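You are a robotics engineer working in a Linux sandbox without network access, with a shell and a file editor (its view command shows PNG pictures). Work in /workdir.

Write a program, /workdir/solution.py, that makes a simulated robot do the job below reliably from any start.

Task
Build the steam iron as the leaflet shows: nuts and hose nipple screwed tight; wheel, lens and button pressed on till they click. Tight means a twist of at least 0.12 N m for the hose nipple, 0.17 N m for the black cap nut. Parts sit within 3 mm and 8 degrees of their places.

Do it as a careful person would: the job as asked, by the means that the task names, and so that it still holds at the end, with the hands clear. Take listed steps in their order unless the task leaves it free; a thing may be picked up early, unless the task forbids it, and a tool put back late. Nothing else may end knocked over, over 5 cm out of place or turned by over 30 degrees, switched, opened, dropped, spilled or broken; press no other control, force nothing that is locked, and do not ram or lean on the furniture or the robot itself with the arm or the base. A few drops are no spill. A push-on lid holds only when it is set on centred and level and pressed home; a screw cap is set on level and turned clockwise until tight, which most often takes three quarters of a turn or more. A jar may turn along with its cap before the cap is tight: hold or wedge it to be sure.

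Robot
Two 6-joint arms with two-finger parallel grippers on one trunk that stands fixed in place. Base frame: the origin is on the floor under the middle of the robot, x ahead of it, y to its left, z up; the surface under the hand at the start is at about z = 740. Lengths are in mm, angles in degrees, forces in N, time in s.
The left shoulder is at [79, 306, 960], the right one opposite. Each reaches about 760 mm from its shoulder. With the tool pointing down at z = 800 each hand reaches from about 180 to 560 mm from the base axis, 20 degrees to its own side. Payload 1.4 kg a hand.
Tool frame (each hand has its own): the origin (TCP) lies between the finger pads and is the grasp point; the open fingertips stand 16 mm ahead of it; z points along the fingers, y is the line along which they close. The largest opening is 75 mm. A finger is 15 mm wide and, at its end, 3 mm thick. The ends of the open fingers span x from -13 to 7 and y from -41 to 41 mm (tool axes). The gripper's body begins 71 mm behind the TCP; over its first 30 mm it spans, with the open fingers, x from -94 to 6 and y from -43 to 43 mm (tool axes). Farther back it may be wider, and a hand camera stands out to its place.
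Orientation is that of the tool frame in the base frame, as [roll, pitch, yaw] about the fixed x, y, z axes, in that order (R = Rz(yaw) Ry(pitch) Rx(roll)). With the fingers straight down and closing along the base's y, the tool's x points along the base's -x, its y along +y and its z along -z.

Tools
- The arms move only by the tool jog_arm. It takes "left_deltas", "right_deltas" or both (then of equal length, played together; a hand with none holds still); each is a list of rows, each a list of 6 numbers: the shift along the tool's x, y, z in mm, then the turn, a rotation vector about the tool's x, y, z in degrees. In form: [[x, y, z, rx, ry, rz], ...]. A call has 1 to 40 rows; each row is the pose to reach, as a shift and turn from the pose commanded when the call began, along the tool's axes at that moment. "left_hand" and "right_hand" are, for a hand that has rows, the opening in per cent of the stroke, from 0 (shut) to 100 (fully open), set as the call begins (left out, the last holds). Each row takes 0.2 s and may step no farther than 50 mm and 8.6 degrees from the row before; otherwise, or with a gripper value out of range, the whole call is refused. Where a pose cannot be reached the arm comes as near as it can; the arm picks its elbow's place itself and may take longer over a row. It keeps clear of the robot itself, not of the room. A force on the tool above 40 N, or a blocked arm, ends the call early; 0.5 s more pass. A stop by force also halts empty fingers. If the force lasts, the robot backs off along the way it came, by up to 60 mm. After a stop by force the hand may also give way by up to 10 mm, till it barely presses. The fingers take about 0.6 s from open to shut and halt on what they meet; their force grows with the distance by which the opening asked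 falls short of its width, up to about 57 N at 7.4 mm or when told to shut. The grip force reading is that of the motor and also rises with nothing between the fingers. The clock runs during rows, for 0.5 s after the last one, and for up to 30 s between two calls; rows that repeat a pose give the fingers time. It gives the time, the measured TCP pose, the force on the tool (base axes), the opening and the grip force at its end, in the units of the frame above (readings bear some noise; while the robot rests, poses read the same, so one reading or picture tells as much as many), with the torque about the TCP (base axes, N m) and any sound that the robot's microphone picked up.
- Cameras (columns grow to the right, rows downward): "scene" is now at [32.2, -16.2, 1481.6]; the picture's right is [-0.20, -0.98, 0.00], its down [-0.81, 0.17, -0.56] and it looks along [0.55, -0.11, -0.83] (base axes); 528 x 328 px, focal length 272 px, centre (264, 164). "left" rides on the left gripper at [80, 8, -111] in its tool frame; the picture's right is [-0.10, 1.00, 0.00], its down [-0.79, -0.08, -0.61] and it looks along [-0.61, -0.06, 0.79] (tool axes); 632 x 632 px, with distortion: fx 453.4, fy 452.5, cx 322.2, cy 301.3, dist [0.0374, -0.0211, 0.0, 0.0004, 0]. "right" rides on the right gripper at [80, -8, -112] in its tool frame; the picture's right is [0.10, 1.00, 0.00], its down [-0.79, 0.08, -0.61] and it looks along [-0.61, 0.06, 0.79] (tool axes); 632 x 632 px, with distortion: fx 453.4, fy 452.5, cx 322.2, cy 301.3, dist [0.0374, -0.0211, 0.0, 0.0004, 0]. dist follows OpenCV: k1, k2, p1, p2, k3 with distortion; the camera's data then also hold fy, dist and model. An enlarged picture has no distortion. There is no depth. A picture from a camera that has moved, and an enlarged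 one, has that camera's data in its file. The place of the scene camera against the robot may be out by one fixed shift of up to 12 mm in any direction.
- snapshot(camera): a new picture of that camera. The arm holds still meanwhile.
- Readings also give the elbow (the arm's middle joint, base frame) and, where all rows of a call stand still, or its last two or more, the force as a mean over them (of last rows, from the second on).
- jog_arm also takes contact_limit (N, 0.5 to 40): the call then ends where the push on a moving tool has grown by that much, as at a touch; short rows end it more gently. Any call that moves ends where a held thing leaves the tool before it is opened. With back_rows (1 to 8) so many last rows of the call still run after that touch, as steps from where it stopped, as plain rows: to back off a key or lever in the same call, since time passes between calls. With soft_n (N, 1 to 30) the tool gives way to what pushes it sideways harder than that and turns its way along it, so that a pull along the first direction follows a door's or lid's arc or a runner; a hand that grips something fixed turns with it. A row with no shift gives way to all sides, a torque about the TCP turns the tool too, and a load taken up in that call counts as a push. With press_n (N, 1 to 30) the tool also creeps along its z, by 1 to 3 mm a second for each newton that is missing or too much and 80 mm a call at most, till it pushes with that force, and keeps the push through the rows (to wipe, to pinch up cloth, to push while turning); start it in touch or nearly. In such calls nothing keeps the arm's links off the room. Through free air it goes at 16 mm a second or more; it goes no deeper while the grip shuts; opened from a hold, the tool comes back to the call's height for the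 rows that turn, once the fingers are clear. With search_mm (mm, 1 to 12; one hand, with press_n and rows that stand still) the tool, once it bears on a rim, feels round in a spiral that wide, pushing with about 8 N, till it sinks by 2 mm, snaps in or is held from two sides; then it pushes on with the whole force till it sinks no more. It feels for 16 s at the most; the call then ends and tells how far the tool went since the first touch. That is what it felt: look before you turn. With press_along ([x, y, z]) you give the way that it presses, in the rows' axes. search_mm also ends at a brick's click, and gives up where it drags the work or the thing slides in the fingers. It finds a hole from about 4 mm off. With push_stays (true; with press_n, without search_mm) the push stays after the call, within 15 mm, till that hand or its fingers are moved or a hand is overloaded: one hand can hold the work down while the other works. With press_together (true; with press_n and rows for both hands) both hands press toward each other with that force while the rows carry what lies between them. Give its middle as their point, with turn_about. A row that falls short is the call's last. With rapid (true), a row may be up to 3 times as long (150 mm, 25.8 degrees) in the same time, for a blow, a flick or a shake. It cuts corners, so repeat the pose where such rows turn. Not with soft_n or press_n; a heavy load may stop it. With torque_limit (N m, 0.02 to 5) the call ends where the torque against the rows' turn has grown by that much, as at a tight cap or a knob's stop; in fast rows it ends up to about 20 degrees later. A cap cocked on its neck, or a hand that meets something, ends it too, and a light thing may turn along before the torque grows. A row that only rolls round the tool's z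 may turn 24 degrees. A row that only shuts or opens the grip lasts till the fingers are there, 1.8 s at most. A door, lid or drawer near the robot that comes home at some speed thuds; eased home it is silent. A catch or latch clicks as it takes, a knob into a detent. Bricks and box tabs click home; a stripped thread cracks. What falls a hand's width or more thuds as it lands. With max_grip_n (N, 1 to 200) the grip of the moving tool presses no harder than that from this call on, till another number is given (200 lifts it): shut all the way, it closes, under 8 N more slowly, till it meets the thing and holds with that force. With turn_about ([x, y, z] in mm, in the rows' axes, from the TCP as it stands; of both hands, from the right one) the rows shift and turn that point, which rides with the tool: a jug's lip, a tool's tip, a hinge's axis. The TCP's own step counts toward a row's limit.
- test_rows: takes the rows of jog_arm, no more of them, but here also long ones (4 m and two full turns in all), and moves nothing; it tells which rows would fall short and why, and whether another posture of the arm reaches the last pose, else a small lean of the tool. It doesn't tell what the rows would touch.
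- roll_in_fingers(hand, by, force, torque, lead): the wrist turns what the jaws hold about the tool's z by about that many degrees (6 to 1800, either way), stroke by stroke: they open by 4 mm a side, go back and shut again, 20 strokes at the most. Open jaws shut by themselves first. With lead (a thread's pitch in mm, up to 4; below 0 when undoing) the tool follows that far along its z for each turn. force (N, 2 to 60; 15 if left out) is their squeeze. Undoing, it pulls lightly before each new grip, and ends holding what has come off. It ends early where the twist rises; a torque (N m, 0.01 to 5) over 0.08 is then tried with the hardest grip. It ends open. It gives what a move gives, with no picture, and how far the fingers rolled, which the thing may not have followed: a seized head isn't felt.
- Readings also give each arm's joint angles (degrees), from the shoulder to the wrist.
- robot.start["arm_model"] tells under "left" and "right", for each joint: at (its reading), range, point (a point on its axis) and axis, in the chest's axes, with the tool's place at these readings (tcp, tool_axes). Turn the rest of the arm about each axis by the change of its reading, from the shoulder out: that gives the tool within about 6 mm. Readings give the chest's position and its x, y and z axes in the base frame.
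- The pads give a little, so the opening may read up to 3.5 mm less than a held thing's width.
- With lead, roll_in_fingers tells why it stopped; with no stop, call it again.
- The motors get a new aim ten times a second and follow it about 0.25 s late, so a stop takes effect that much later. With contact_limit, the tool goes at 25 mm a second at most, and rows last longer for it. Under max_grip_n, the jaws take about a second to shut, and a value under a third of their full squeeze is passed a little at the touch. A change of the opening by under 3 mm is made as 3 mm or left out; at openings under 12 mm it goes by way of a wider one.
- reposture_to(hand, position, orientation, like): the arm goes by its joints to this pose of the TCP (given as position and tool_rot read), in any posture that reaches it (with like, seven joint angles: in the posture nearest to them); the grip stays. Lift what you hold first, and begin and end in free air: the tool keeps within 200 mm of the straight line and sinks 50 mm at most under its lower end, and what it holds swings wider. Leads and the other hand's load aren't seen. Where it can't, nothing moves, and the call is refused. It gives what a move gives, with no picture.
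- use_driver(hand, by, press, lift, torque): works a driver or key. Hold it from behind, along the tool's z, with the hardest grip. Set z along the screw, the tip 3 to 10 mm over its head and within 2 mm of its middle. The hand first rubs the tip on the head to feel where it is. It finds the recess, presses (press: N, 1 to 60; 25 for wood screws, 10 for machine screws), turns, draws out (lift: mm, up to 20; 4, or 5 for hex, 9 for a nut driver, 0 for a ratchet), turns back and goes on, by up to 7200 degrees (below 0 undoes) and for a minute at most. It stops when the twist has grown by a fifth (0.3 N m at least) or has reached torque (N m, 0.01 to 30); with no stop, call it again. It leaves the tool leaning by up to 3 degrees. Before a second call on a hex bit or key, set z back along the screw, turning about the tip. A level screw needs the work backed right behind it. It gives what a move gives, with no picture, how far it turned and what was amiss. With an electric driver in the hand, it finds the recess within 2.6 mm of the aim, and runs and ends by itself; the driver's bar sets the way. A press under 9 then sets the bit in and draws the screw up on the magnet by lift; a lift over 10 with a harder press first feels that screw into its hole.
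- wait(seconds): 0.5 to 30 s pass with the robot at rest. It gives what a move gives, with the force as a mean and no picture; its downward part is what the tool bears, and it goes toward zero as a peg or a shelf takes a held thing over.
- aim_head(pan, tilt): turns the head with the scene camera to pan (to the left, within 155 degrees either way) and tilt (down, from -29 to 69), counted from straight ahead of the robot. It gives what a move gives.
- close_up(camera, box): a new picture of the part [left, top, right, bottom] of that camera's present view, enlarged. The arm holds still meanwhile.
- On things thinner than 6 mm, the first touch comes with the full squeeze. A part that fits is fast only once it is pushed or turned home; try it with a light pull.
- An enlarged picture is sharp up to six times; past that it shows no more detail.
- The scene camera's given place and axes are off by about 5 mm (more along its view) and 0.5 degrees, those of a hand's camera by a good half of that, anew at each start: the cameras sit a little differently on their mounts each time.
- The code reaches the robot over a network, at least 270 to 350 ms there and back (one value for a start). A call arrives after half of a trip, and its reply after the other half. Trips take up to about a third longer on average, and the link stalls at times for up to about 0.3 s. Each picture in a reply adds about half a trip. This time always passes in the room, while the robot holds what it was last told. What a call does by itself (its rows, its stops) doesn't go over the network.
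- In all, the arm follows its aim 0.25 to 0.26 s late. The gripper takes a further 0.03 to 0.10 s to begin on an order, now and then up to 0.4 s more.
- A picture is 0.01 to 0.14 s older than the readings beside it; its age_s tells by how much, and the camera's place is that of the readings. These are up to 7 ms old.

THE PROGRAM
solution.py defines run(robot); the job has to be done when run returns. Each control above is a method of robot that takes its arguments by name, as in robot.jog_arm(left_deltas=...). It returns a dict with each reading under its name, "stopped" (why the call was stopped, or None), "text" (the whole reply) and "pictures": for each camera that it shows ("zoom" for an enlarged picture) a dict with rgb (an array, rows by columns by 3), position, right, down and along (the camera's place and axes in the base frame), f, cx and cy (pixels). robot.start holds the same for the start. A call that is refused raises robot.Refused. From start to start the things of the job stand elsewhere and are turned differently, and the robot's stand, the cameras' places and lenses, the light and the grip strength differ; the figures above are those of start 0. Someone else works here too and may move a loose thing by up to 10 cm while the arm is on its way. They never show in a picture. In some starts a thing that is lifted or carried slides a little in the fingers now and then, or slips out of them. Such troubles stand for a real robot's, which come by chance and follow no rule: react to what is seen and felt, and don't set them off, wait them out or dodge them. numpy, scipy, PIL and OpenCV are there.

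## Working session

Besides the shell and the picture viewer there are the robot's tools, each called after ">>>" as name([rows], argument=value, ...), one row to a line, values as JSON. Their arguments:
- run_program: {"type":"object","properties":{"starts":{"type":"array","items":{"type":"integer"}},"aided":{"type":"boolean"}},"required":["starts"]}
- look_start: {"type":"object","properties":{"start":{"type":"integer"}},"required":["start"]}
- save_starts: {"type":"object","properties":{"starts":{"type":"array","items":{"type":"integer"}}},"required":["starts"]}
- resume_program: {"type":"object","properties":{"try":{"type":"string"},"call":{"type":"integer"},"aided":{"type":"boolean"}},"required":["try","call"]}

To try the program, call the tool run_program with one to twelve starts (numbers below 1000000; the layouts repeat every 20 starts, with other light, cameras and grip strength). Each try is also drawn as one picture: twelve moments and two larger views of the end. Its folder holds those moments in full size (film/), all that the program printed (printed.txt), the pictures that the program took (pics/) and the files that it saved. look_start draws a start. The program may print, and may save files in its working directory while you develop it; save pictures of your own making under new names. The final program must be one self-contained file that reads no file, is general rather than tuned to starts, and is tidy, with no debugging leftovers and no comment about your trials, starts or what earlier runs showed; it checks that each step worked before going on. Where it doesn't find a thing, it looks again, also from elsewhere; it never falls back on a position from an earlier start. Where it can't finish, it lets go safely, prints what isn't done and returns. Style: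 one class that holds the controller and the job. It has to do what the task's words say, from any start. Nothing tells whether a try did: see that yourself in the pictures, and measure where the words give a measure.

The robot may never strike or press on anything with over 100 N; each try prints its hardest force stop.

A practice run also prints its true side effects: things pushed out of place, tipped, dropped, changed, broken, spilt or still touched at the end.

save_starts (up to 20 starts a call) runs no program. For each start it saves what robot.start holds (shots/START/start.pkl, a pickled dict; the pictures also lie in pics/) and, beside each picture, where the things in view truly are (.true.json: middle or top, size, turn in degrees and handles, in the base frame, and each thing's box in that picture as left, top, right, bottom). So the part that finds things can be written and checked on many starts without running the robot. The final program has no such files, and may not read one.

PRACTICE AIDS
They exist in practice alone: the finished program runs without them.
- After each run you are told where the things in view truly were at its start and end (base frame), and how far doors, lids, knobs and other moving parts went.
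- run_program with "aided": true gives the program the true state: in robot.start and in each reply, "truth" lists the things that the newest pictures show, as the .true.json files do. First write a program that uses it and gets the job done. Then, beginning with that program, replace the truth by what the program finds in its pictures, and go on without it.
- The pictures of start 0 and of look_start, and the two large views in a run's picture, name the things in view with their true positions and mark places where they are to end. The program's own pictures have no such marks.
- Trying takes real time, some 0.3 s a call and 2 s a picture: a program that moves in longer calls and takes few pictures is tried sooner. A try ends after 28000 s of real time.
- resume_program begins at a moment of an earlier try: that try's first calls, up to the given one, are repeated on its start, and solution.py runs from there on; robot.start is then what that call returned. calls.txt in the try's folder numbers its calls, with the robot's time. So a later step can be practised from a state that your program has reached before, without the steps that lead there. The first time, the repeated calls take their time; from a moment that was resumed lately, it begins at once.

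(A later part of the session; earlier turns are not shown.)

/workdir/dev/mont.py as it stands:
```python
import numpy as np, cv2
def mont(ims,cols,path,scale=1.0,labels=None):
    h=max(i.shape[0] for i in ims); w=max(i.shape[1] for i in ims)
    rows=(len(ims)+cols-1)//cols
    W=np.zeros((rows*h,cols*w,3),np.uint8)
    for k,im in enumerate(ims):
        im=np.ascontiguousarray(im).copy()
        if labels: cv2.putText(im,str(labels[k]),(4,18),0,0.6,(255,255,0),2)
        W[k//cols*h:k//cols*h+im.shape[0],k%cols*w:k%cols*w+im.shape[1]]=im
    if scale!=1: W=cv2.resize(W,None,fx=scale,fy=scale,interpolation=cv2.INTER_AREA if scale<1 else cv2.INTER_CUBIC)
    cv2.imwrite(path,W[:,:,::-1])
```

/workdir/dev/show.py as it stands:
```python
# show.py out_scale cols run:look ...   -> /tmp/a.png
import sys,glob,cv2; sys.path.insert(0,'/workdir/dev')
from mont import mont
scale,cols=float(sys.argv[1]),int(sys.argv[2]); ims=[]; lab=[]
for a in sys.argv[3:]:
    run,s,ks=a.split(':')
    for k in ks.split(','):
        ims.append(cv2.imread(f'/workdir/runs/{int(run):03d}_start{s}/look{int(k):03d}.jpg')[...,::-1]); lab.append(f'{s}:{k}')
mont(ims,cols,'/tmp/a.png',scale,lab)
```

View /workdir/runs/017_start6/film.png

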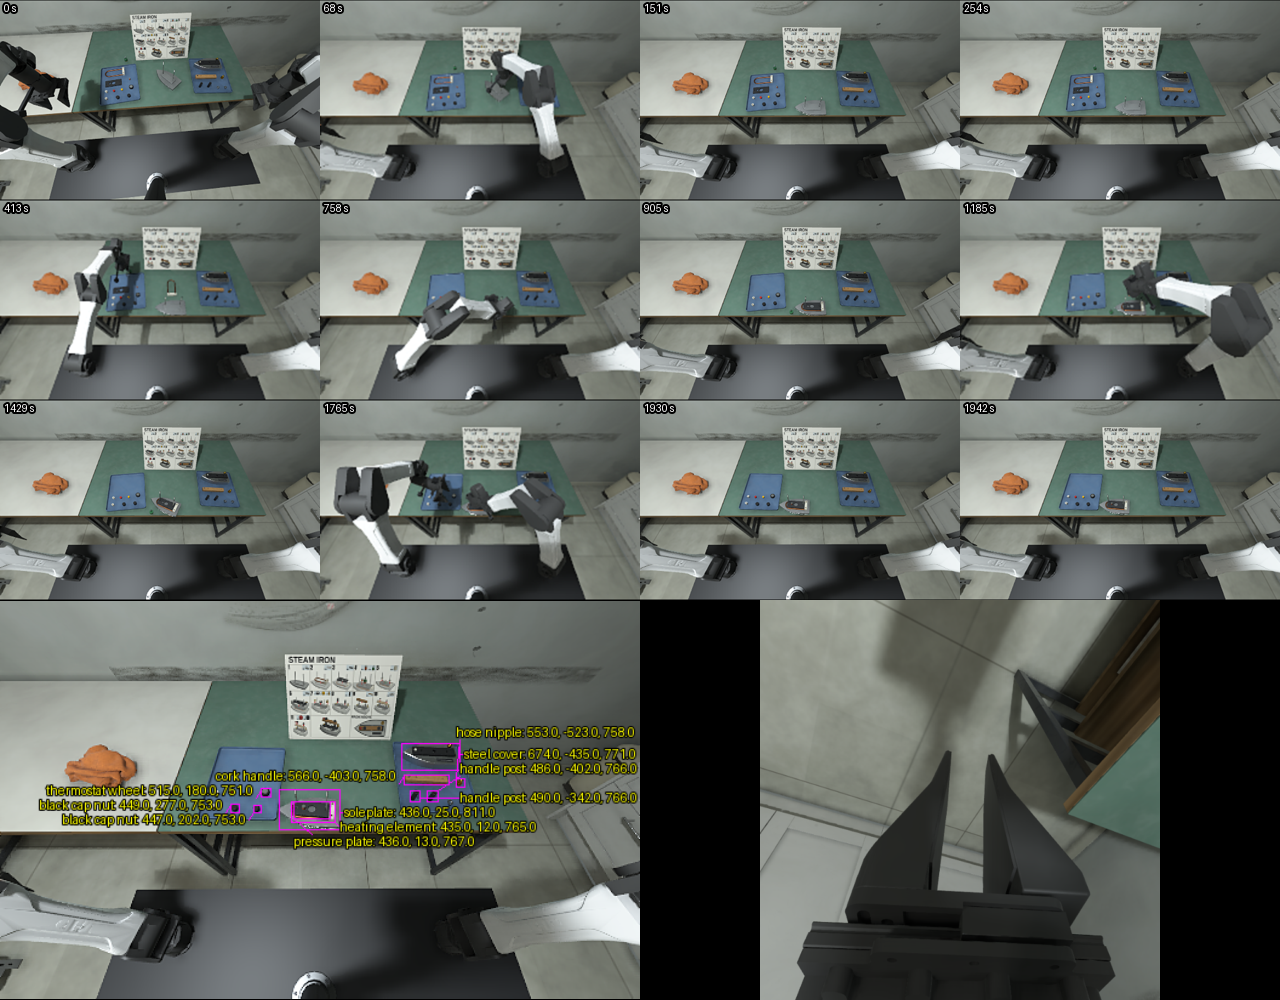

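```bash
cd /workdir && python3 dev/show.py 0.9 1 17:6:6,23,24; grep -vE "drive|survey (post|nut|lens|button|washer|spacer|wheel|nipple|handle|plate|cover|element)" runs/017_start6/log.txt | sed -n '/379.1 c157/,$p' | cut -c1-230 | head -120
```

```text
 379.1 c157   look 24 0.4s [0.23] left hand moved [-1.32 -0.63 -0.66 -0.07 -0.08  0.26] elem0:0.62/241 ther0:0.23/21 fuse0:0.67/20 elem1:0.62/410 ther1:0.22/36 elem2:0.66/135 ther2:0.21/28 fuse2:0.26/14
 379.1 c157      load moved [ 0.89 -0.19 -0.43  0.01 -0.11 -0.27]
 379.1 c157   look 25 0.3s [0.26] left hand moved [-1.2  -0.63 -0.84 -0.06 -0.05  0.29] elem0:0.62/241 ther0:0.22/21 fuse0:0.67/20 elem1:0.62/411 ther1:0.22/36 elem2:0.65/134 ther2:0.26/28 fuse2:0.24/15
 379.1 c157      load moved [ 0.89 -0.22 -0.43  0.01 -0.11 -0.29]
 379.1 c157   look 26 0.4s [0.7] left hand moved [-1.32 -0.45 -0.46 -0.13 -0.19  0.14] elem0:0.62/240 ther0:0.63/10 fuse0:0.67/20 elem1:0.62/410 ther1:0.70/18 elem2:0.64/133 ther2:0.09/41 fuse2:0.25/15
 379.1 c157      load moved [ 0.83 -0.12 -0.39 -0.01 -0.1  -0.19]
 392.0 c159   look 27 0.1s [0.67] left hand moved [0. 0. 0. 0. 0. 0.] elem0:0.67/239
 392.0 c159      load moved [ 0.44  0.07 -0.   -0.22  0.15  0.02]
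 402.3 c165   look 28 0.5s [0.66] left hand moved [-0.24  0.18 -4.69  0.8   0.14 -0.07] elem0:0.66/260
 409.6 c167   look 29 0.1s [0.42] left hand moved [ 3.8  -2.52  3.03 -0.26 -0.5  -0.34] ther0:0.42/99
 409.6 c167   look 30 0.0s [0.44] left hand moved [ 0.61 -0.25  1.47 -0.06 -0.11 -0.04] ther0:0.44/101
 409.6 c167 SETBACK 0 the thermostat is not seen where it was
 420.7 c178 survey iron [(0.6, [427.0, -81.0], -91), (0.2, [707.0, -453.0], -94), (0.16, [424.0, -121.0], 84), (0.21, [424.0, -81.0], 93)]
 420.7 c178 survey thermostat [(0.64, [760.0, 245.0]), (0.26, [760.0, 245.0]), (0.1, [778.0, 251.0])]
 420.7 c178 survey fuse [(0.61, [600.0, 173.0])]
 420.7 c178 station cost 65.69 65.69
 420.7 c178 station [426.75 -81.01] -90.70 -> [426.75 -81.01] -90.70 edge 372.52 6.54
 438.3 c180   look 31 0.1s [0.5] left hand moved [ 2.17 20.02 -0.75 -2.14  1.84  2.33] ther0:0.50/101
 438.3 c180   look 32 0.0s [0.48] left hand moved [ 1.12 18.19 -1.45 -2.13  1.83  2.15] ther0:0.48/102
 438.3 c180 stop 12.47 left 15 [390.  60.]
 444.6 c182   look 33 0.1s [0.47] left hand moved [ 0.12  0.47 -1.5  -0.18  0.45  0.25] ther0:0.47/156
 444.6 c182   look 34 0.0s [0.47] left hand moved [ 0.45 -0.31 -1.5  -0.21  0.47  0.31] ther0:0.47/156
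 457.9 c187   look 35 0.4s [0.58] left hand moved [-3.18  3.63 -2.42  0.21 -0.47 -1.12] sole0:0.71/325 plat0:0.77/53 elem0:0.66/148 ther0:0.58/136 whee0:0.68/73 nut 0:0.71/66 lens0:0.70/36 fuse0:0.53/33
 457.9 c187      load moved [-3.49 -0.28  1.52 -0.33  0.77  0.03]
 457.9 c187   look 36 0.4s [0.58] left hand moved [-3.22  3.59 -2.42  0.21 -0.46 -1.11] sole0:0.71/325 plat0:0.77/53 elem0:0.65/148 ther0:0.58/137 whee0:0.68/73 nut 0:0.71/66 lens0:0.70/36 fuse0:0.55/33
 457.9 c187      load moved [-3.49 -0.28  1.52 -0.3   0.75  0.03]
 457.9 c187   look 37 0.4s [0.58] left hand moved [-3.18  3.63 -2.42  0.21 -0.47 -1.12] sole0:0.71/325 plat0:0.77/53 elem0:0.66/148 ther0:0.58/138 whee0:0.68/73 nut 0:0.71/66 lens0:0.70/36 fuse0:0.53/33
 457.9 c187      load moved [-3.44 -0.3   1.58 -0.4   0.3   0.06]
 468.9 c193   look 38 0.4s [0.6] left hand moved [ 0.06  1.73 -0.55  0.15  0.18 -0.01] sole0:0.70/330 plat0:0.77/52 elem0:0.63/155 ther0:0.60/140 whee0:0.70/73 nut 0:0.70/68 lens0:0.68/24 fuse0:0.70/31
 468.9 c193 way element 0 5.52 right 0 0
 483.6 c196   look 39 1.3s [0.83] right hand moved [ 5.18 17.98  4.02  0.67 -2.72  0.45] sole0:0.79/297 hand0:0.76/14 elem0:0.83/362
 487.7 c198   look 40 0.3s [0.75] right hand moved [-0.46 -0.66 -0.09 -0.11 -0.01  0.02] sole0:0.83/271 elem0:0.75/416
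 504.3 c205   look 41 0.5s [0.81 0.79] right hand moved [-0.56  1.61 -0.2   0.15 -0.79 -0.2 ] sole0:0.81/257 cove0:0.69/115 hand0:0.80/72 elem0:0.79/392 post0:0.83/40
 504.3 c205      load moved [-0.76  0.3  -0.25  0.44 -0.    0.39]
 512.5 c211   look 42 0.5s [0.83 0.79] right hand moved [-1.1  -0.55  0.39  0.25 -0.32  0.15] sole0:0.77/321 elem0:0.78/379 sole1:0.83/298 elem1:0.75/665 sole2:0.78/350 elem2:0.79/241 ther2:0.72/83
 512.5 c211      load moved [-0.34 -0.09  0.95  0.32  0.72  0.21]
 512.5 c211 hover element 2.89 [[-0.4, 0.8, 18.1], [-0.4, 1.9, 17.0]]
 525.5 c219   look 43 0.4s [0.83 0.78] right hand moved [ 0.16 -0.21 -0.15  0.07  0.01  0.12] sole0:0.74/327 elem0:0.77/377 sole1:0.83/298 elem1:0.75/664 sole2:0.77/344 elem2:0.78/239 ther2:0.73/83
 525.5 c219      load moved [-0.14 -0.    0.22  0.08  0.28  0.06]
 525.5 c219 hover element 1.72 [[-1.2, 4.0, 15.6], [-1.2, 4.9, 14.3]]
 538.6 c227   look 44 0.4s [0.84 0.77] right hand moved [-0.23 -0.4   0.08  0.02 -0.02  0.07] sole0:0.76/326 elem0:0.77/379 sole1:0.84/301 elem1:0.75/664 sole2:0.76/347 elem2:0.76/247 ther2:0.73/83
 538.6 c227      load moved [-0.07 -0.02  0.08  0.01  0.04  0.04]
 538.6 c227 hover element 1.96 [[-0.1, 1.4, 17.1], [-0.1, 4.2, 15.5]]
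 551.3 c235   look 45 1.3s [0.85 0.79] right hand moved [ 0.48  0.   -0.06  0.02 -0.03 -0.1 ] sole0:0.74/341 elem0:0.77/379 sole1:0.85/306 elem1:0.74/666 sole2:0.80/355 elem2:0.79/239 ther2:0.70/83
 551.3 c235      load moved [-0.09 -0.02  0.18  0.04  0.19  0.02]
 551.3 c235 hover element 1.92 [[-0.8, 0.4, 13.6], [-0.8, 0.6, 12.4]]
 560.1 c241   look 46 0.7s [0.83 0.78] right hand moved [-0.08 -0.38  0.04 -0.06 -0.02 -0.06] sole0:0.76/323 elem0:0.77/378 sole1:0.83/300 elem1:0.75/664 sole2:0.78/347 elem2:0.78/229 ther2:0.74/83
 560.1 c241      load moved [-0.03 -0.05  0.05 -0.01  0.03  0.02]
 560.1 c241 hover element 1.04 [[-0.6, 3.1, 15.0], [-0.6, 3.7, 16.3]]
 566.6 c246   look 47 0.5s [0.82 0.77] right hand moved [-0.37 -0.04  0.31  0.14  0.03  0.02] sole0:0.74/397 elem0:0.77/333 sole1:0.82/399 elem1:0.77/584 sole2:0.81/389 elem2:0.63/193 ther2:0.72/83
 566.6 c246      load moved [ 0.01  0.05  0.19  0.18 -0.38  0.02]
 566.6 c246 entered element 4.34 [[-1.4, -1.7, 4.7], [-1.4, -1.4, 3.1]] False
 566.6 c246 seated element 4.66 False
 574.2 c252   look 48 0.7s [0.81 0.79] right hand moved [-0.06  0.18 -0.28 -0.29  0.31 -0.21] sole0:0.81/336 cove0:0.69/114 hand0:0.75/71 post0:0.84/38 elem0:0.77/294 sole1:0.84/576 elem1:0.79/514 sole2:0.83/419 ther2:0.76/83 elem
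 574.2 c252 check element 0 0.31 [-0.99 -0.13] False
 574.2 c252    truth [423.0, -82.0, 811.0] -91.00 element [12.   0.2] z[12.0, 37.0] t0 y-91.0
 574.2 c252 way plate 1 5.57 left 40 0
 590.0 c255   look 49 0.8s [0.59] left hand moved [ 2.58  1.28 -0.99  0.05 -0.12  0.52] sole0:0.68/15 cove0:0.41/69 plat0:0.59/198 hand0:0.54/30 ther0:0.66/77 whee0:0.68/38 post0:0.66/12 post0:0.52/21 nut 0:0.72/62 nipp0:0.55/22 l
 590.0 c255   look 50 1.0s [0.59] left hand moved [ 3.22  1.81 -0.88  0.08 -0.12  0.45] sole0:0.63/15 cove0:0.44/68 plat0:0.59/198 hand0:0.57/30 ther0:0.66/77 whee0:0.68/38 post0:0.66/12 post0:0.53/21 nut 0:0.72/62 nipp0:0.58/22 l
 594.5 c257   look 51 0.6s [0.63] left hand moved [ 0.55 -0.01  0.33  0.06 -0.07 -0.01] cove0:0.52/68 plat0:0.63/238 hand0:0.58/31 ther0:0.63/74 whee0:0.63/32 post0:0.60/21 nut 0:0.67/62 nipp0:0.36/23 lens0:0.75/51 butt0:0.70/81 f
 607.3 c262   look 52 0.5s [0.   0.67] left hand moved [-0.52  1.21 -4.75  1.27  0.2   0.3 ] cove0:0.64/198 plat0:0.67/295 hand0:0.75/69 wash0:0.67/17
 607.3 c262      load moved [ 0.06  0.01 -0.72 -0.04  0.32 -0.02]
 607.3 c262   look 53 0.5s [0.   0.66] left hand moved [-0.35  1.3  -4.9   1.23  0.24  0.28] cove0:0.65/198 plat0:0.66/295 hand0:0.75/69 wash0:0.61/17
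 607.3 c262      load moved [ 0.05  0.   -0.73 -0.04  0.35 -0.04]
 607.3 c262   look 54 0.9s [0.   0.66] left hand moved [-0.38  1.17 -4.78  1.25  0.24  0.29] cove0:0.65/198 plat0:0.66/295 hand0:0.75/69 wash0:0.67/17
 607.3 c262      load moved [ 0.05  0.02 -0.72 -0.04  0.34 -0.04]
 607.3 c265   look 55 1.0s [0.78 0.74] left hand moved [-3.18  1.42 -5.99  1.33 -0.25  0.51] cove0:0.64/197 plat0:0.66/293 hand0:0.79/69 wash0:0.75/17 plat1:0.70/434 hand1:0.84/24 post1:0.78/9 post1:0.76/13 wash1:0.50/28 sole2:0.8
 607.3 c265      load moved [ 0.03  0.03 -0.71 -0.08  0.2  -0.07]
 625.0 c274   look 56 0.9s [0.78 0.75] left hand moved [-0.66 -0.76  0.42  0.07  0.17 -0.21] cove0:0.64/175 plat0:0.65/296 hand0:0.75/79 post0:0.68/21 nipp0:0.39/42 plat1:0.66/420 hand1:0.84/36 post1:0.74/35 nipp1:0.50/65 sole2:0.
 625.0 c274      load moved [-0.01 -0.02  0.11  0.17 -0.05 -0.02]
 625.0 c274 hover plate 1.44 [[1.5, -0.0, 123.2], [1.5, -0.7, 123.6]]
 638.3 c282   look 57 0.8s [0.77 0.74] left hand moved [ 0.57  0.24 -0.05  0.   -0.13  0.02] cove0:0.62/188 plat0:0.64/295 hand0:0.77/79 post0:0.71/18 nipp0:0.40/29 plat1:0.65/419 hand1:0.84/41 post1:0.75/30 nipp1:0.45/43 sole2:0.
 638.3 c282      load moved [ 0.    0.02 -0.02 -0.03  0.01 -0.01]
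 638.3 c282 hover plate 0.63 [[0.1, 0.8, 124.2], [0.1, 0.4, 123.4]]
 644.9 c287   look 58 0.8s [0.78 0.73] left hand moved [ 0.24 -0.38  0.17 -0.11  0.01 -0.01] cove0:0.66/196 plat0:0.66/295 hand0:0.77/78 post0:0.73/14 nipp0:0.35/36 plat1:0.66/418 hand1:0.82/47 post1:0.81/23 nipp1:0.50/55 sole2:0.
 644.9 c287      load moved [ 0.01  0.05  0.06 -0.13  0.11 -0.01]
 644.9 c287 entered plate -2.70 [[1.6, 1.8, 119.8], [1.6, 1.7, 121.3]] False
 661.1 c297   look 59 0.7s [0.78 0.7 ] left hand moved [ 0.43 -0.21  0.14 -0.06 -0.01  0.02] cove0:0.64/191 plat0:0.64/293 hand0:0.76/79 post0:0.74/16 nipp0:0.35/33 plat1:0.66/418 hand1:0.84/43 post1:0.81/28 nipp1:0.43/52 sole2:0.
 661.1 c297      load moved [ 0.   -0.03 -0.04 -0.08 -0.   -0.04]
 661.1 c297 hover plate 0.91 [[-0.2, 0.1, 123.0], [-0.2, -0.2, 123.6]]
 665.8 c301   look 60 0.8s [0.76 0.71] left hand moved [ 0.   -0.01 -0.24  0.    0.01 -0.06] cove0:0.66/194 plat0:0.63/292 hand0:0.74/79 post0:0.78/16 nipp0:0.48/38 plat1:0.66/417 hand1:0.83/45 post1:0.81/26 nipp1:0.53/58 sole2:0.
 665.8 c301      load moved [-0.01  0.   -0.01 -0.01 -0.03 -0.02]
 665.8 c301 hover plate 0.35 [[0.8, 0.7, 123.5], [0.8, 0.3, 124.4]]
 672.3 c306   look 61 0.8s [0.78 0.72] left hand moved [ 0.45  0.31 -0.72 -0.1  -0.01  0.1 ] sole0:0.65/33 cove0:0.66/174 plat0:0.65/259 hand0:0.74/78 post0:0.62/15 nipp0:0.37/11 sole1:0.71/52 plat1:0.66/356 hand1:0.84/38 post1:0.
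 672.3 c306      load moved [ 0.03 -0.01 -0.03 -0.03  0.04  0.02]
 672.3 c306 entered plate 11.86 [[0.7, 0.3, 106.6], [0.7, 0.4, 106.7]] False
 680.8 c307 seated plate 23.34 False
 686.1 c313   look 62 1.0s [0.76 0.71] left hand moved [-0.44  0.33  1.37 -0.02 -0.07 -0.02] sole0:0.67/133 cove0:0.62/209 hand0:0.78/80 post0:0.78/26 post0:0.68/37 nipp0:0.27/15 wash0:0.58/16 wash0:0.70/18 elem0:0.75/81 sole1:0.6
 686.1 c313 check plate 1 2.96 [ 0.98 -0.75] False
 686.1 c313    truth [423.0, -82.0, 811.0] -91.00 element [13.   0.2] z[12.0, 37.0] t0 y-91.0 | plate [13.   0.2] z[23.0, 31.0] t0 y-91.0
 686.1 c313 way fuse 2 7.07 left 6 2
 696.8 c315   look 63 0.2s [0.65] left hand moved [ 1.64 -0.56 -1.82  0.2  -0.37 -0.11] whee0:0.72/212 fuse0:0.65/81
 707.7 c320   look 64 0.1s [0.64 0.67] left hand moved [-0.57 -2.88 -5.29  0.54  0.33 -0.16] sole0:0.64/171 whee0:0.74/81 fuse0:0.67/62
 707.7 c320      load moved [ 1.04  0.62 -1.48 -1.04  6.36  0.07]
 718.6 c327   look 65 0.6s [0.8  0.73] left hand moved [ 0.14 -0.24  0.54 -0.02 -0.56  0.1 ] sole0:0.73/361 whee0:0.57/46 fuse0:0.66/66 elem0:0.49/226 plat0:0.74/331 sole1:0.76/123 fuse1:0.73/165 elem1:0.72/79 plat1:0.82/387 sole2
 718.6 c327      load moved [-0.37 -0.02 -0.07  0.27  1.57 -0.  ]
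 718.6 c327 hover fuse 1.10 [[1.7, 0.6, 15.3]]
 723.3 c331   look 66 1.4s [0.76 0.73] left hand moved [ 0.04  0.2   0.05 -0.03  0.01  0.01] sole0:0.73/359 whee0:0.58/47 fuse0:0.67/66 elem0:0.53/227 plat0:0.74/334 sole1:0.77/119 fuse1:0.73/166 elem1:0.50/79 plat1:0.82/389 sole2
 723.3 c331      load moved [-0.04 -0.01  0.    0.03  0.05 -0.  ]
 723.3 c331 hover fuse 0.70 [[1.9, 0.6, 14.0]]
 729.6 c336   look 67 0.7s [0.72 0.77] left hand moved [ 0.99  0.52  0.13  0.19 -0.06  0.02] sole0:0.78/357 whee0:0.46/40 fuse0:0.67/58 elem0:0.60/230 plat0:0.73/318 sole1:0.74/98 fuse1:0.77/143 elem1:0.43/151 plat1:0.82/339 sole2
 729.6 c336      load moved [-0.05 -0.03 -0.01  0.02  0.01  0.  ]
 729.6 c336 entered fuse 1.01 [[1.6, 4.0, 7.0]] False
 745.7 c346   look 68 1.4s [0.73 0.69] left hand moved [-0.6   0.27 -0.68 -0.04  0.2  -0.2 ] sole0:0.74/359 whee0:0.55/40 fuse0:0.59/67 elem0:0.65/227 plat0:0.78/325 sole1:0.74/112 fuse1:0.69/166 elem1:0.45/136 plat1:0.83/378 sole
 745.7 c346      load moved [-0.3  -0.26  0.32 -0.26 -0.11 -0.  ]
 745.7 c346 hover fuse 1.84 [[0.5, 0.1, 13.2]]
 750.5 c350   look 69 0.7s [0.76 0.7 ] left hand moved [ 0.22 -0.42  0.34 -0.15 -0.07 -0.06] sole0:0.75/365 whee0:0.52/33 fuse0:0.57/66 elem0:0.52/235 plat0:0.74/334 sole1:0.76/119 fuse1:0.70/167 elem1:0.50/76 plat1:0.82/379 sole2
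 750.5 c350      load moved [-0.48 -0.1  -0.01 -0.22 -0.11 -0.  ]
 750.5 c350 hover fuse 1.08 [[3.4, 1.2, 14.6]]
 757.2 c355   look 70 0.7s [0.73 0.71] left hand moved [ 0.07  0.72 -0.51  0.03 -0.01 -0.07] sole0:0.76/354 whee0:0.55/35 fuse0:0.57/66 elem0:0.58/226 plat0:0.75/319 sole1:0.76/106 fuse1:0.71/167 elem1:0.48/153 plat1:0.83/353 sole
 757.2 c355      load moved [-0.38 -0.09 -0.01 -0.1  -0.04 -0.  ]
 757.2 c355 hover fuse 0.71 [[1.1, 0.6, 10.8]]
 763.3 c360   look 71 0.7s [0.75 0.75] left hand moved [ 0.74 -0.68  0.69  0.01  0.02  0.2 ] sole0:0.77/351 whee0:0.50/50 fuse0:0.60/59 elem0:0.61/229 plat0:0.76/317 sole1:0.76/99 fuse1:0.75/147 elem1:0.59/149 plat1:0.82/334 sole2
 763.3 c360      load moved [ 0.01 -0.03  0.05 -0.11  0.06 -0.  ]
 763.3 c360 entered fuse 0.59 [[1.7, 2.8, 7.4]] False
 767.6 c361 witness [[   0.14    0.78   -0.62]
 [ 397.73 -266.9   898.79]] [  -14.08    19.68   107.58  3435.89 -2973.69 -5477.3 ]
 774.6 c365   look 72 1.0s [0.71] right hand moved [ 3.7  -0.32  2.26  0.71 -2.03 -0.3 ] sole0:0.68/216 ther0:0.59/55 whee0:0.77/37 lens0:0.66/16 butt0:0.54/13 elem0:0.57/149 plat0:0.60/83 sole1:0.72/376 ther1:0.70/85 whee1:0.77/6
 781.4 c371   look 73 1.1s [0.74 0.69] left hand moved [ 0.45 -0.85 -1.33  0.1   0.01 -0.31] sole0:0.76/347 whee0:0.55/40 fuse0:0.57/66 elem0:0.60/226 plat0:0.76/327 sole1:0.76/112 fuse1:0.69/167 elem1:0.54/151 plat1:0.82/362 sole
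 781.4 c371      load moved [ 0.83  0.17 -0.   -0.06 -0.03 -0.  ]
```

View /tmp/a.png

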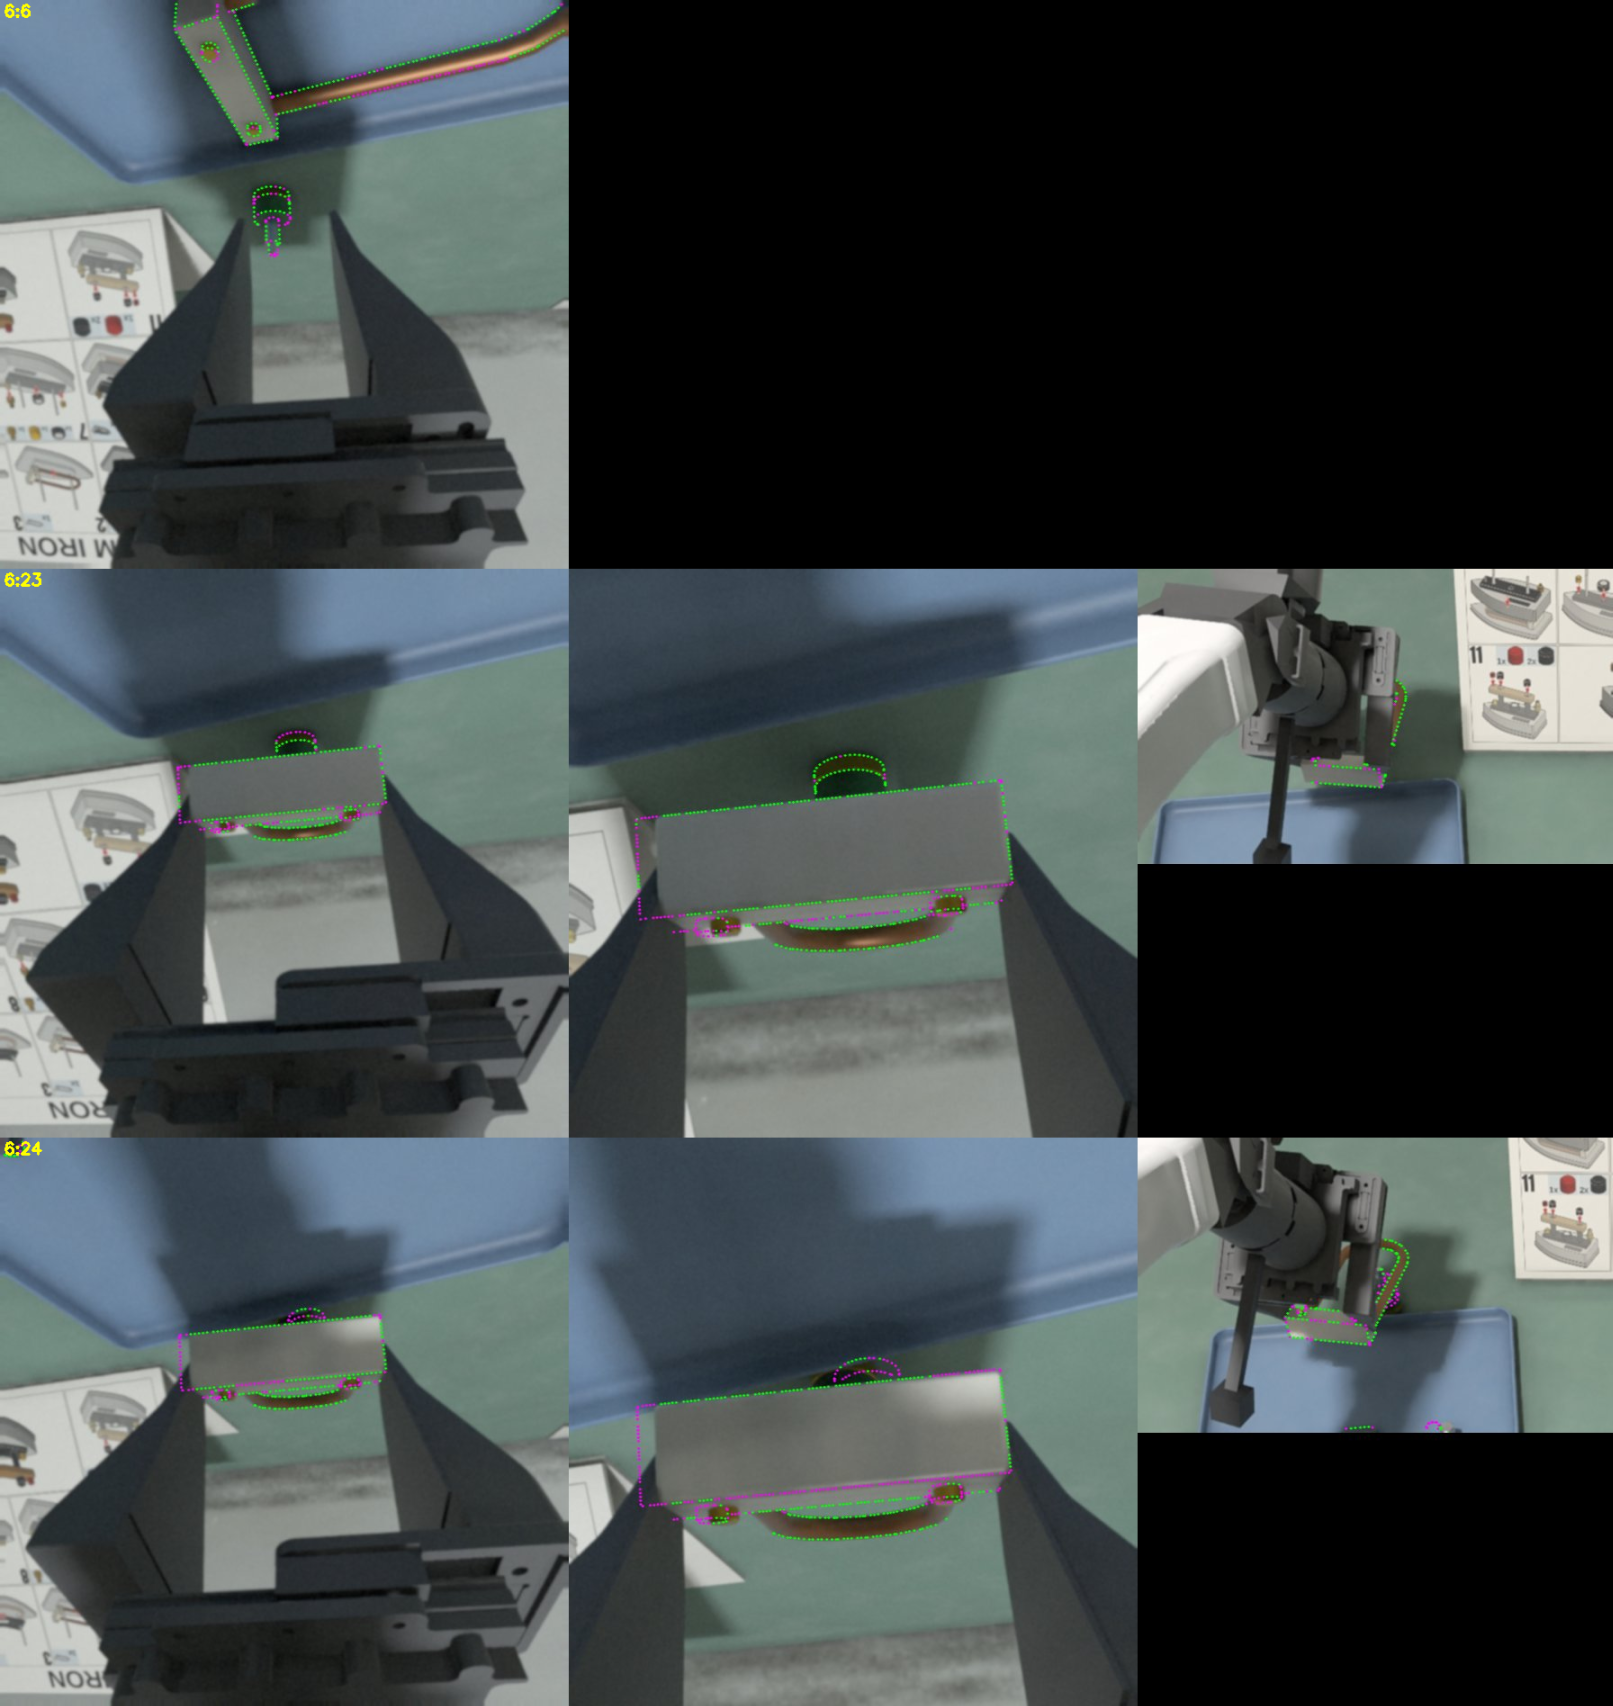

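```bash
cd /workdir && grep -vE "drive|look|load moved|survey (post|nut|lens|button|washer|spacer|wheel|nipple|handle|plate|cover|element)" runs/017_start6/log.txt | sed -n '/781.4 c371/,$p' | cut -c1-200 | head -150; sed -n '/718.6 c327/,/729.6 c336/p' runs/017_start6/log.txt | grep drive;  sed -n '/750.5 c350/,/763.3 c360/p' runs/017_start6/log.txt | grep drive
```

```text
 781.4 c371 hover fuse 1.69 [[1.7, 2.5, 11.7]]
 795.7 c380 hover fuse 0.63 [[1.9, 1.6, 13.3]]
 803.0 c386 entered fuse 2.21 [[-0.2, -0.1, 5.8]] False
 820.7 c397 hover fuse 1.89 [[4.3, 2.9, 15.3]]
 828.7 c403 hover fuse 0.48 [[2.6, 0.9, 13.9]]
 835.8 c409 entered fuse 0.58 [[1.3, 1.9, 7.4]] False
 845.0 c416 hover fuse 1.48 [[2.8, 1.2, 14.0]]
 850.6 c421 hover fuse 0.17 [[1.8, 2.1, 14.8]]
 858.1 c427 entered fuse 0.88 [[0.2, 0.9, 7.1]] False
 875.6 c438 hover fuse 0.79 [[2.2, 0.1, 14.6]]
 882.9 c444 entered fuse 2.24 [[0.5, -0.1, 5.8]] False
 882.9 c444 SETBACK 2 the fuse did not go on
 904.8 c456 survey iron [(0.44, [427.0, -81.0], -90), (0.44, [426.0, -81.0], -90), (0.18, [705.0, -449.0], -93), (0.18, [426.0, -119.0], 86), (0.27, [427.0, -81.0], 90)]
 904.8 c456 survey thermostat [(0.69, [390.0, 57.0]), (0.19, [390.0, 57.0]), (0.19, [390.0, 57.0])]
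 926.0 c464 hover fuse 0.80 [[1.4, 1.5, 13.7]]
 934.8 c470 hover fuse 0.80 [[2.5, 0.7, 13.5]]
 941.2 c475 entered fuse 1.26 [[0.4, -0.5, 6.7]] False
 949.3 c481 hover fuse 1.37 [[1.5, 2.5, 13.3]]
 956.1 c486 hover fuse 0.37 [[2.4, 1.3, 14.9]]
 962.5 c491 entered fuse 0.18 [[2.1, 4.8, 7.8]] False
 966.4 c492 witness [[   0.14    0.78   -0.62]
 [ 397.17 -266.51  898.83]] [  -13.79    19.8    107.52  3498.42 -2923.15 -5458.75]
 980.0 c502 hover fuse 1.33 [[2.3, 0.1, 14.5]]
 987.8 c508 hover fuse 1.80 [[2.3, 3.3, 15.3]]
 993.3 c513 hover fuse 1.45 [[0.7, 0.2, 13.5]]
 999.0 c518 hover fuse 2.09 [[3.4, 3.2, 14.9]]
1006.1 c524 entered fuse 0.21 [[1.9, 3.6, 7.8]] False
1015.0 c531 hover fuse 1.63 [[3.6, 0.1, 12.7]]
1020.5 c536 hover fuse 1.09 [[3.5, 0.6, 14.9]]
1028.2 c542 hover fuse 0.85 [[2.8, 0.6, 13.9]]
1028.2 c546 hover fuse 2.36 [[2.2, 3.6, 13.9]]
1041.1 c552 entered fuse 0.31 [[1.3, 3.7, 7.7]] False
1050.0 c559 hover fuse 1.53 [[1.0, 3.4, 14.4]]
1064.0 c568 hover fuse 1.18 [[1.4, 3.1, 15.0]]
1073.8 c575 hover fuse 0.94 [[2.2, 2.6, 14.5]]
1079.2 c580 hover fuse 0.63 [[1.7, 2.3, 14.2]]
1086.5 c586 entered fuse 0.97 [[-0.1, 1.0, 7.0]] False
1095.9 c593 hover fuse 0.79 [[1.2, 1.1, 13.1]]
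1102.8 c599 entered fuse 1.98 [[-0.2, 0.0, 6.0]] False
1102.8 c599 SETBACK 2 the fuse did not go on
1125.2 c611 survey iron [(0.45, [426.0, -81.0], -90), (0.45, [426.0, -81.0], -90), (0.18, [705.0, -449.0], -93), (0.13, [426.0, -150.0], 89), (0.28, [427.0, -81.0], 90)]
1125.2 c611 survey thermostat [(0.69, [390.0, 57.0]), (0.2, [390.0, 57.0]), (0.18, [390.0, 57.0])]
1148.8 c619 way fuse 2 5.67 right 5 3
1193.0 c637 hover fuse 2.15 [[-3.2, 5.7, 19.2]]
1206.4 c645 hover fuse 2.40 [[1.3, 0.3, 11.9]]
1219.9 c653 hover fuse 0.67 [[-0.9, 1.8, 13.8]]
1226.9 c658 entered fuse -4.00 [[-6.0, 6.5, 12.0]] False
1240.0 c666 hover fuse 0.82 [[-0.5, 1.3, 12.2]]
1244.9 c670 hover fuse 1.00 [[-1.1, 1.1, 13.9]]
1249.8 c674 hover fuse 0.71 [[-1.6, 2.2, 15.9]]
1256.3 c679 entered fuse -5.08 [[-5.5, 3.5, 13.1]] False
1260.5 c680 witness [[ -0.14  -0.78  -0.62]
 [466.52 118.5  898.54]] [ -13.74   36.42   81.54 3225.05 2912.38 4986.59]
1284.3 c694 hover fuse 1.15 [[-1.1, 0.5, 13.2]]
1298.5 c703 hover fuse 0.71 [[-1.3, 0.9, 13.3]]
1305.6 c709 entered fuse -3.61 [[-6.4, 4.4, 11.6]] False
1312.8 c715 hover fuse 1.23 [[0.4, 0.9, 12.7]]
1327.0 c724 hover fuse 0.73 [[-0.8, 0.7, 13.5]]
1334.6 c730 entered fuse -5.45 [[-6.2, 5.3, 13.5]] False
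1352.2 c741 hover fuse 2.02 [[-0.5, 2.2, 14.2]]
1366.4 c750 hover fuse 3.33 [[0.9, -0.8, 11.1]]
1380.6 c759 hover fuse 0.69 [[-1.7, 2.3, 13.9]]
1388.2 c765 entered fuse -5.39 [[-6.7, 4.8, 13.4]] False
1399.3 c773 hover fuse 0.53 [[-2.2, -0.2, 13.2]]
1406.5 c779 entered fuse -3.31 [[-6.3, 2.6, 11.3]] False
1406.5 c779 SETBACK 2 the fuse did not go on
1428.3 c791 survey iron [(0.46, [446.0, -43.0], -116), (0.46, [446.0, -43.0], -116), (0.23, [429.0, -73.0], 60), (0.28, [445.0, -42.0], 63), (0.26, [453.0, -34.0], -118)]
1428.3 c791 survey thermostat [(0.7, [390.0, 57.0]), (0.19, [390.0, 57.0]), (0.19, [390.0, 57.0])]
1460.7 c805 hover fuse 26.30 [[-16.1, 26.7, 24.6]]
1473.4 c813 hover fuse 21.50 [[-3.3, 23.9, 21.6]]
1486.2 c821 hover fuse 21.70 [[-1.4, 23.5, 19.4]]
1499.4 c829 hover fuse 16.85 [[7.5, 14.1, 14.4]]
1514.2 c837 hover fuse 17.73 [[7.7, 14.8, 14.6]]
1526.7 c842 entered fuse -5.88 [[-0.6, 20.3, 13.9]] False
1543.3 c852 hover fuse 13.86 [[9.0, 9.4, 14.7]]
1549.7 c854    text jog_arm heard: thud
1556.6 c860 hover fuse 5.44 [[0.1, -5.8, 8.5]]
1570.0 c868 hover fuse 5.48 [[0.0, -6.1, 7.4]]
1582.6 c876 hover fuse 1.09 [[-1.6, 0.1, 12.2]]
1592.4 c881 entered fuse 1.45 [[2.3, 9.7, 6.6]] False
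1597.1 c882 witness [[ -0.    -0.79  -0.62]
 [430.24 181.43 898.74]] [  -2.24   24.92   99.78 3004.49 2976.16 4948.  ]
1620.5 c896 hover fuse 2.90 [[-0.2, 0.3, 15.9]]
1635.2 c905 hover fuse 2.63 [[-2.3, -0.2, 15.2]]
1650.0 c914 hover fuse 4.00 [[-3.7, -1.5, 14.6]]
1664.5 c923 hover fuse 2.54 [[-2.3, -0.4, 14.8]]
1673.1 c929 entered fuse -0.49 [[-6.5, 3.0, 8.5]] False
1691.5 c940 hover fuse 1.67 [[-2.6, 2.1, 14.4]]
1705.8 c949 hover fuse 3.14 [[-4.2, 0.3, 14.1]]
1713.9 c955 hover fuse 0.51 [[-0.9, 1.0, 12.6]]
1722.9 c961 entered fuse -2.80 [[-7.1, 4.4, 10.8]] False
1741.4 c972 hover fuse 2.97 [[-5.3, 2.0, 15.4]]
1755.6 c981 hover fuse 1.93 [[-3.2, 0.5, 13.3]]
1769.7 c990 hover fuse 2.65 [[-4.6, 0.4, 14.1]]
1783.4 c999 hover fuse 3.60 [[-5.2, -0.6, 14.0]]
1793.2 c1005 entered fuse -0.56 [[-6.5, 3.1, 8.6]] False
1810.9 c1016 hover fuse 1.71 [[-3.0, -0.3, 13.3]]
1816.9 c1021 hover fuse 0.40 [[-1.7, 1.1, 13.4]]
1824.4 c1027 entered fuse 3.78 [[-0.7, 0.7, 4.2]] False
1832.1 c1029 seated fuse -0.22 False
1837.3 c1036 check fuse 2 4.39 [-0.52 -1.18] False
1837.3 c1036    truth [436.0, 25.0, 811.0] -94.00 element [13.  -0.1] z[12.0, 37.0] t0 y-95.0 | plate [12.   0.8] z[23.0, 31.0] t0 y-95.0 | fuse [-15.1   0.9] z[23.0, 44.0] t0 y-125.0
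1878.2 c1053 check fuse 2 1.82 [-1.47  0.63] False
1878.2 c1053    truth [436.0, 25.0, 811.0] -94.00 element [13.  -0.1] z[12.0, 37.0] t0 y-95.0 | plate [12.   0.8] z[23.0, 31.0] t0 y-95.0 | fuse [-14.1   1. ] z[23.0, 44.0] t0 y-125.0
1878.2 c1053 way thermostat 3 2.14 left 3 19
1885.9 c1055 SETBACK 3 the thermostat is not seen where it was
1898.9 c1066 survey iron [(0.44, [439.0, 27.0], -94), (0.45, [439.0, 27.0], -94), (0.21, [435.0, -9.0], 82), (0.28, [438.0, 27.0], 85), (0.16, [442.0, 68.0], -93)]
1898.9 c1066 survey thermostat []
1898.9 c1066 SETBACK 3 no thermostat was found
1906.5 c1074 survey iron [(0.45, [439.0, 27.0], -94), (0.45, [439.0, 27.0], -94), (0.22, [436.0, -4.0], 82), (0.28, [438.0, 27.0], 85), (0.17, [442.0, 69.0], -93)]
1906.5 c1074 survey thermostat []
1906.5 c1074 SETBACK 3 no thermostat was found
1914.2 c1082 survey iron [(0.45, [439.0, 27.0], -94), (0.45, [439.0, 27.0], -94), (0.21, [436.0, -4.0], 82), (0.28, [438.0, 27.0], 85), (0.16, [442.0, 67.0], -94)]
1914.2 c1082 survey thermostat []
1914.2 c1082 SETBACK 3 no thermostat was found
1921.8 c1090 survey iron [(0.45, [439.0, 27.0], -94), (0.45, [439.0, 27.0], -94), (0.21, [436.0, -6.0], 82), (0.28, [439.0, 27.0], 85), (0.17, [442.0, 67.0], -93)]
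1921.8 c1090 survey thermostat []
1921.8 c1090 SETBACK 3 no thermostat was found
1929.6 c1098 survey iron [(0.45, [439.0, 27.0], -94), (0.45, [439.0, 27.0], -94), (0.21, [434.0, -4.0], 79), (0.28, [438.0, 27.0], 86), (0.16, [442.0, 68.0], -93)]
1929.6 c1098 survey thermostat []
1929.6 c1098 SETBACK 3 no thermostat was found
1937.2 c1106 survey iron [(0.45, [439.0, 27.0], -94), (0.45, [439.0, 27.0], -94), (0.21, [436.0, -4.0], 82), (0.28, [438.0, 27.0], 85), (0.17, [441.0, 68.0], -93)]
1937.2 c1106 survey thermostat []
1937.2 c1106 SETBACK 3 no thermostat was found
 723.3 c328    drive left 5 left deg [0.0, -0.02, 0.04, 0.0, -0.15, -0.5] mm [1.   0.95 0.1 ] F [-3.2, 6.1, 2.1] w 10.50 q [-60, 49, 86, 19, -55, -61]
 728.2 c332    drive left 6 left deg [-0.06, 0.47, 0.79, -0.69, 0.53, -0.28] mm [-2.31  2.01 -7.82] F [-1.2, -0.5, 6.0] w 10.50 q [-60, 50, 87, 16, -55, -60]
 729.6 c333    drive left 1 left deg [0.0, 0.09, -0.25, 0.67, 0.3, -0.16] mm [-0.63  0.6  -1.32] F [-1.8, -0.5, -0.6] w 10.50 q [-60, 50, 87, 15, -56, -60]
 755.1 c351    drive left 5 left deg [0.0, -0.31, 0.18, -0.16, -0.14, -0.04] mm [ 0.75 -0.07  2.22] F [-3.1, 6.8, 1.7] w 10.50 q [-60, 48, 89, 14, -55, -58]
 757.2 c352    drive left 5 left deg [0.0, -0.19, -0.12, 0.14, 0.01, 0.22] mm [0.88 0.19 1.62] F [0.8, -1.7, -3.9] w 10.50 q [-60, 48, 89, 14, -55, -58]
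 762.1 c356    drive left 6 left deg [-0.04, 0.8, 0.1, 0.05, 0.44, -0.03] mm [-1.72  1.76 -8.07] F [-3.4, 9.7, 3.4] w 10.50 q [-60, 50, 85, 18, -56, -61]
 763.3 c357    drive left 1 left deg [0.0, 0.08, -0.05, 0.04, 0.04, 0.0] mm [ 0.47  0.71 -0.98] F [1.1, -0.9, -0.3] w 10.50 q [-60, 50, 85, 18, -56, -61]
```

```bash
cd /workdir && for f in runs/01[0-7]_start*/log.txt; do grep -HnE "left the|leaves|slip|lost|thud|was stopped" $f | grep -v "fingers lost" | cut -c1-200; done | head -80
```

```text
runs/011_start9/log.txt:150: 312.5 c157    text jog_arm heard: thud
runs/015_start1/log.txt:706:1393.9 c696    text jog_arm stopped in row 12 (right hand): the held thing left the tool; the commanded pose is now the measured one
runs/015_start1/log.txt:708:1395.0 c697 SETBACK 14 the right arm was stopped: stopped in row 12 (right hand): the held thing left the tool; the commanded pose is now the measured one
runs/015_start4/log.txt:614:1137.1 c617 SETBACK 7 the left arm was stopped: stopped in row 10 (left hand): the force on the tool passed its limit at 46 N (the readings are from after the stop); the co
runs/015_start4/log.txt:649:1202.6 c658 SETBACK 7 the left arm was stopped: stopped in row 9 (left hand): the force on the tool passed its limit at 49 N (the readings are from after the stop); the com
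runs/015_start4/log.txt:684:1264.9 c699 SETBACK 7 the left arm was stopped: stopped in row 9 (left hand): the force on the tool passed its limit at 45 N (the readings are from after the stop); the com
runs/015_start8/log.txt:143: 284.5 c135    text jog_arm stopped in row 19 (left hand): the held thing left the tool; the commanded pose is now the measured one
runs/015_start8/log.txt:145: 285.7 c136 SETBACK 1 the left arm was stopped: stopped in row 19 (left hand): the held thing left the tool; the commanded pose is now the measured one
runs/015_start9/log.txt:1177:2530.6 c1157    text jog_arm stopped in row 25 (left hand): the held thing left the tool; the commanded pose is now the measured one
runs/015_start9/log.txt:1181:2531.7 c1158 SETBACK 16 the left arm was stopped: stopped in row 25 (left hand): the held thing left the tool; the commanded pose is now the measured one
runs/016_start13/log.txt:384: 693.1 c352    text jog_arm stopped in row 7 (right hand): the held thing left the tool; the commanded pose is now the measured one
runs/016_start13/log.txt:386: 694.2 c353 SETBACK 6 the right arm was stopped: stopped in row 7 (right hand): the held thing left the tool; the commanded pose is now the measured one
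runs/016_start13/log.txt:620:1074.5 c586 SETBACK 6 the right arm was stopped: stopped in row 10 (right hand): the force on the tool changed by as much as was asked; the commanded pose now lies on the 
runs/016_start7/log.txt:79: 160.4 c75    text jog_arm heard: thud | stopped in row 18 (left hand): the held thing left the tool; the commanded pose is now the measured one
runs/016_start7/log.txt:81: 161.5 c76 SETBACK 1 the left arm was stopped: stopped in row 18 (left hand): the held thing left the tool; the commanded pose is now the measured one
runs/017_start11/log.txt:387: 745.8 c373    text jog_arm stopped in row 6 (right hand): the held thing left the tool; the commanded pose is now the measured one
runs/017_start11/log.txt:389: 746.9 c374 SETBACK 6 the right arm was stopped: stopped in row 6 (right hand): the held thing left the tool; the commanded pose is now the measured one
runs/017_start13/log.txt:509: 926.0 c482    text jog_arm heard: thud | stopped in row 7 (right hand): the held thing left the tool; the commanded pose is now the measured one
runs/017_start13/log.txt:511: 927.0 c483 SETBACK 9 the right arm was stopped: stopped in row 7 (right hand): the held thing left the tool; the commanded pose is now the measured one
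runs/017_start15/log.txt:78: 153.3 c73    text jog_arm stopped in row 18 (left hand): the held thing left the tool; the commanded pose is now the measured one
runs/017_start15/log.txt:80: 154.4 c74 SETBACK 1 the left arm was stopped: stopped in row 18 (left hand): the held thing left the tool; the commanded pose is now the measured one
runs/017_start5/log.txt:757:1368.6 c757    text jog_arm stopped in row 8 (left hand): the held thing left the tool; the commanded pose is now the measured one
runs/017_start6/log.txt:916:1549.7 c854    text jog_arm heard: thud
runs/017_start7/log.txt:78: 167.0 c75    text jog_arm stopped in row 7 (left hand): the held thing left the tool; the commanded pose is now the measured one
runs/017_start7/log.txt:80: 168.2 c76 SETBACK 0 the left arm was stopped: stopped in row 7 (left hand): the held thing left the tool; the commanded pose is now the measured one
runs/017_start8/log.txt:500:1011.4 c485    text jog_arm stopped in row 8 (right hand): the held thing left the tool; the commanded pose is now the measured one
```

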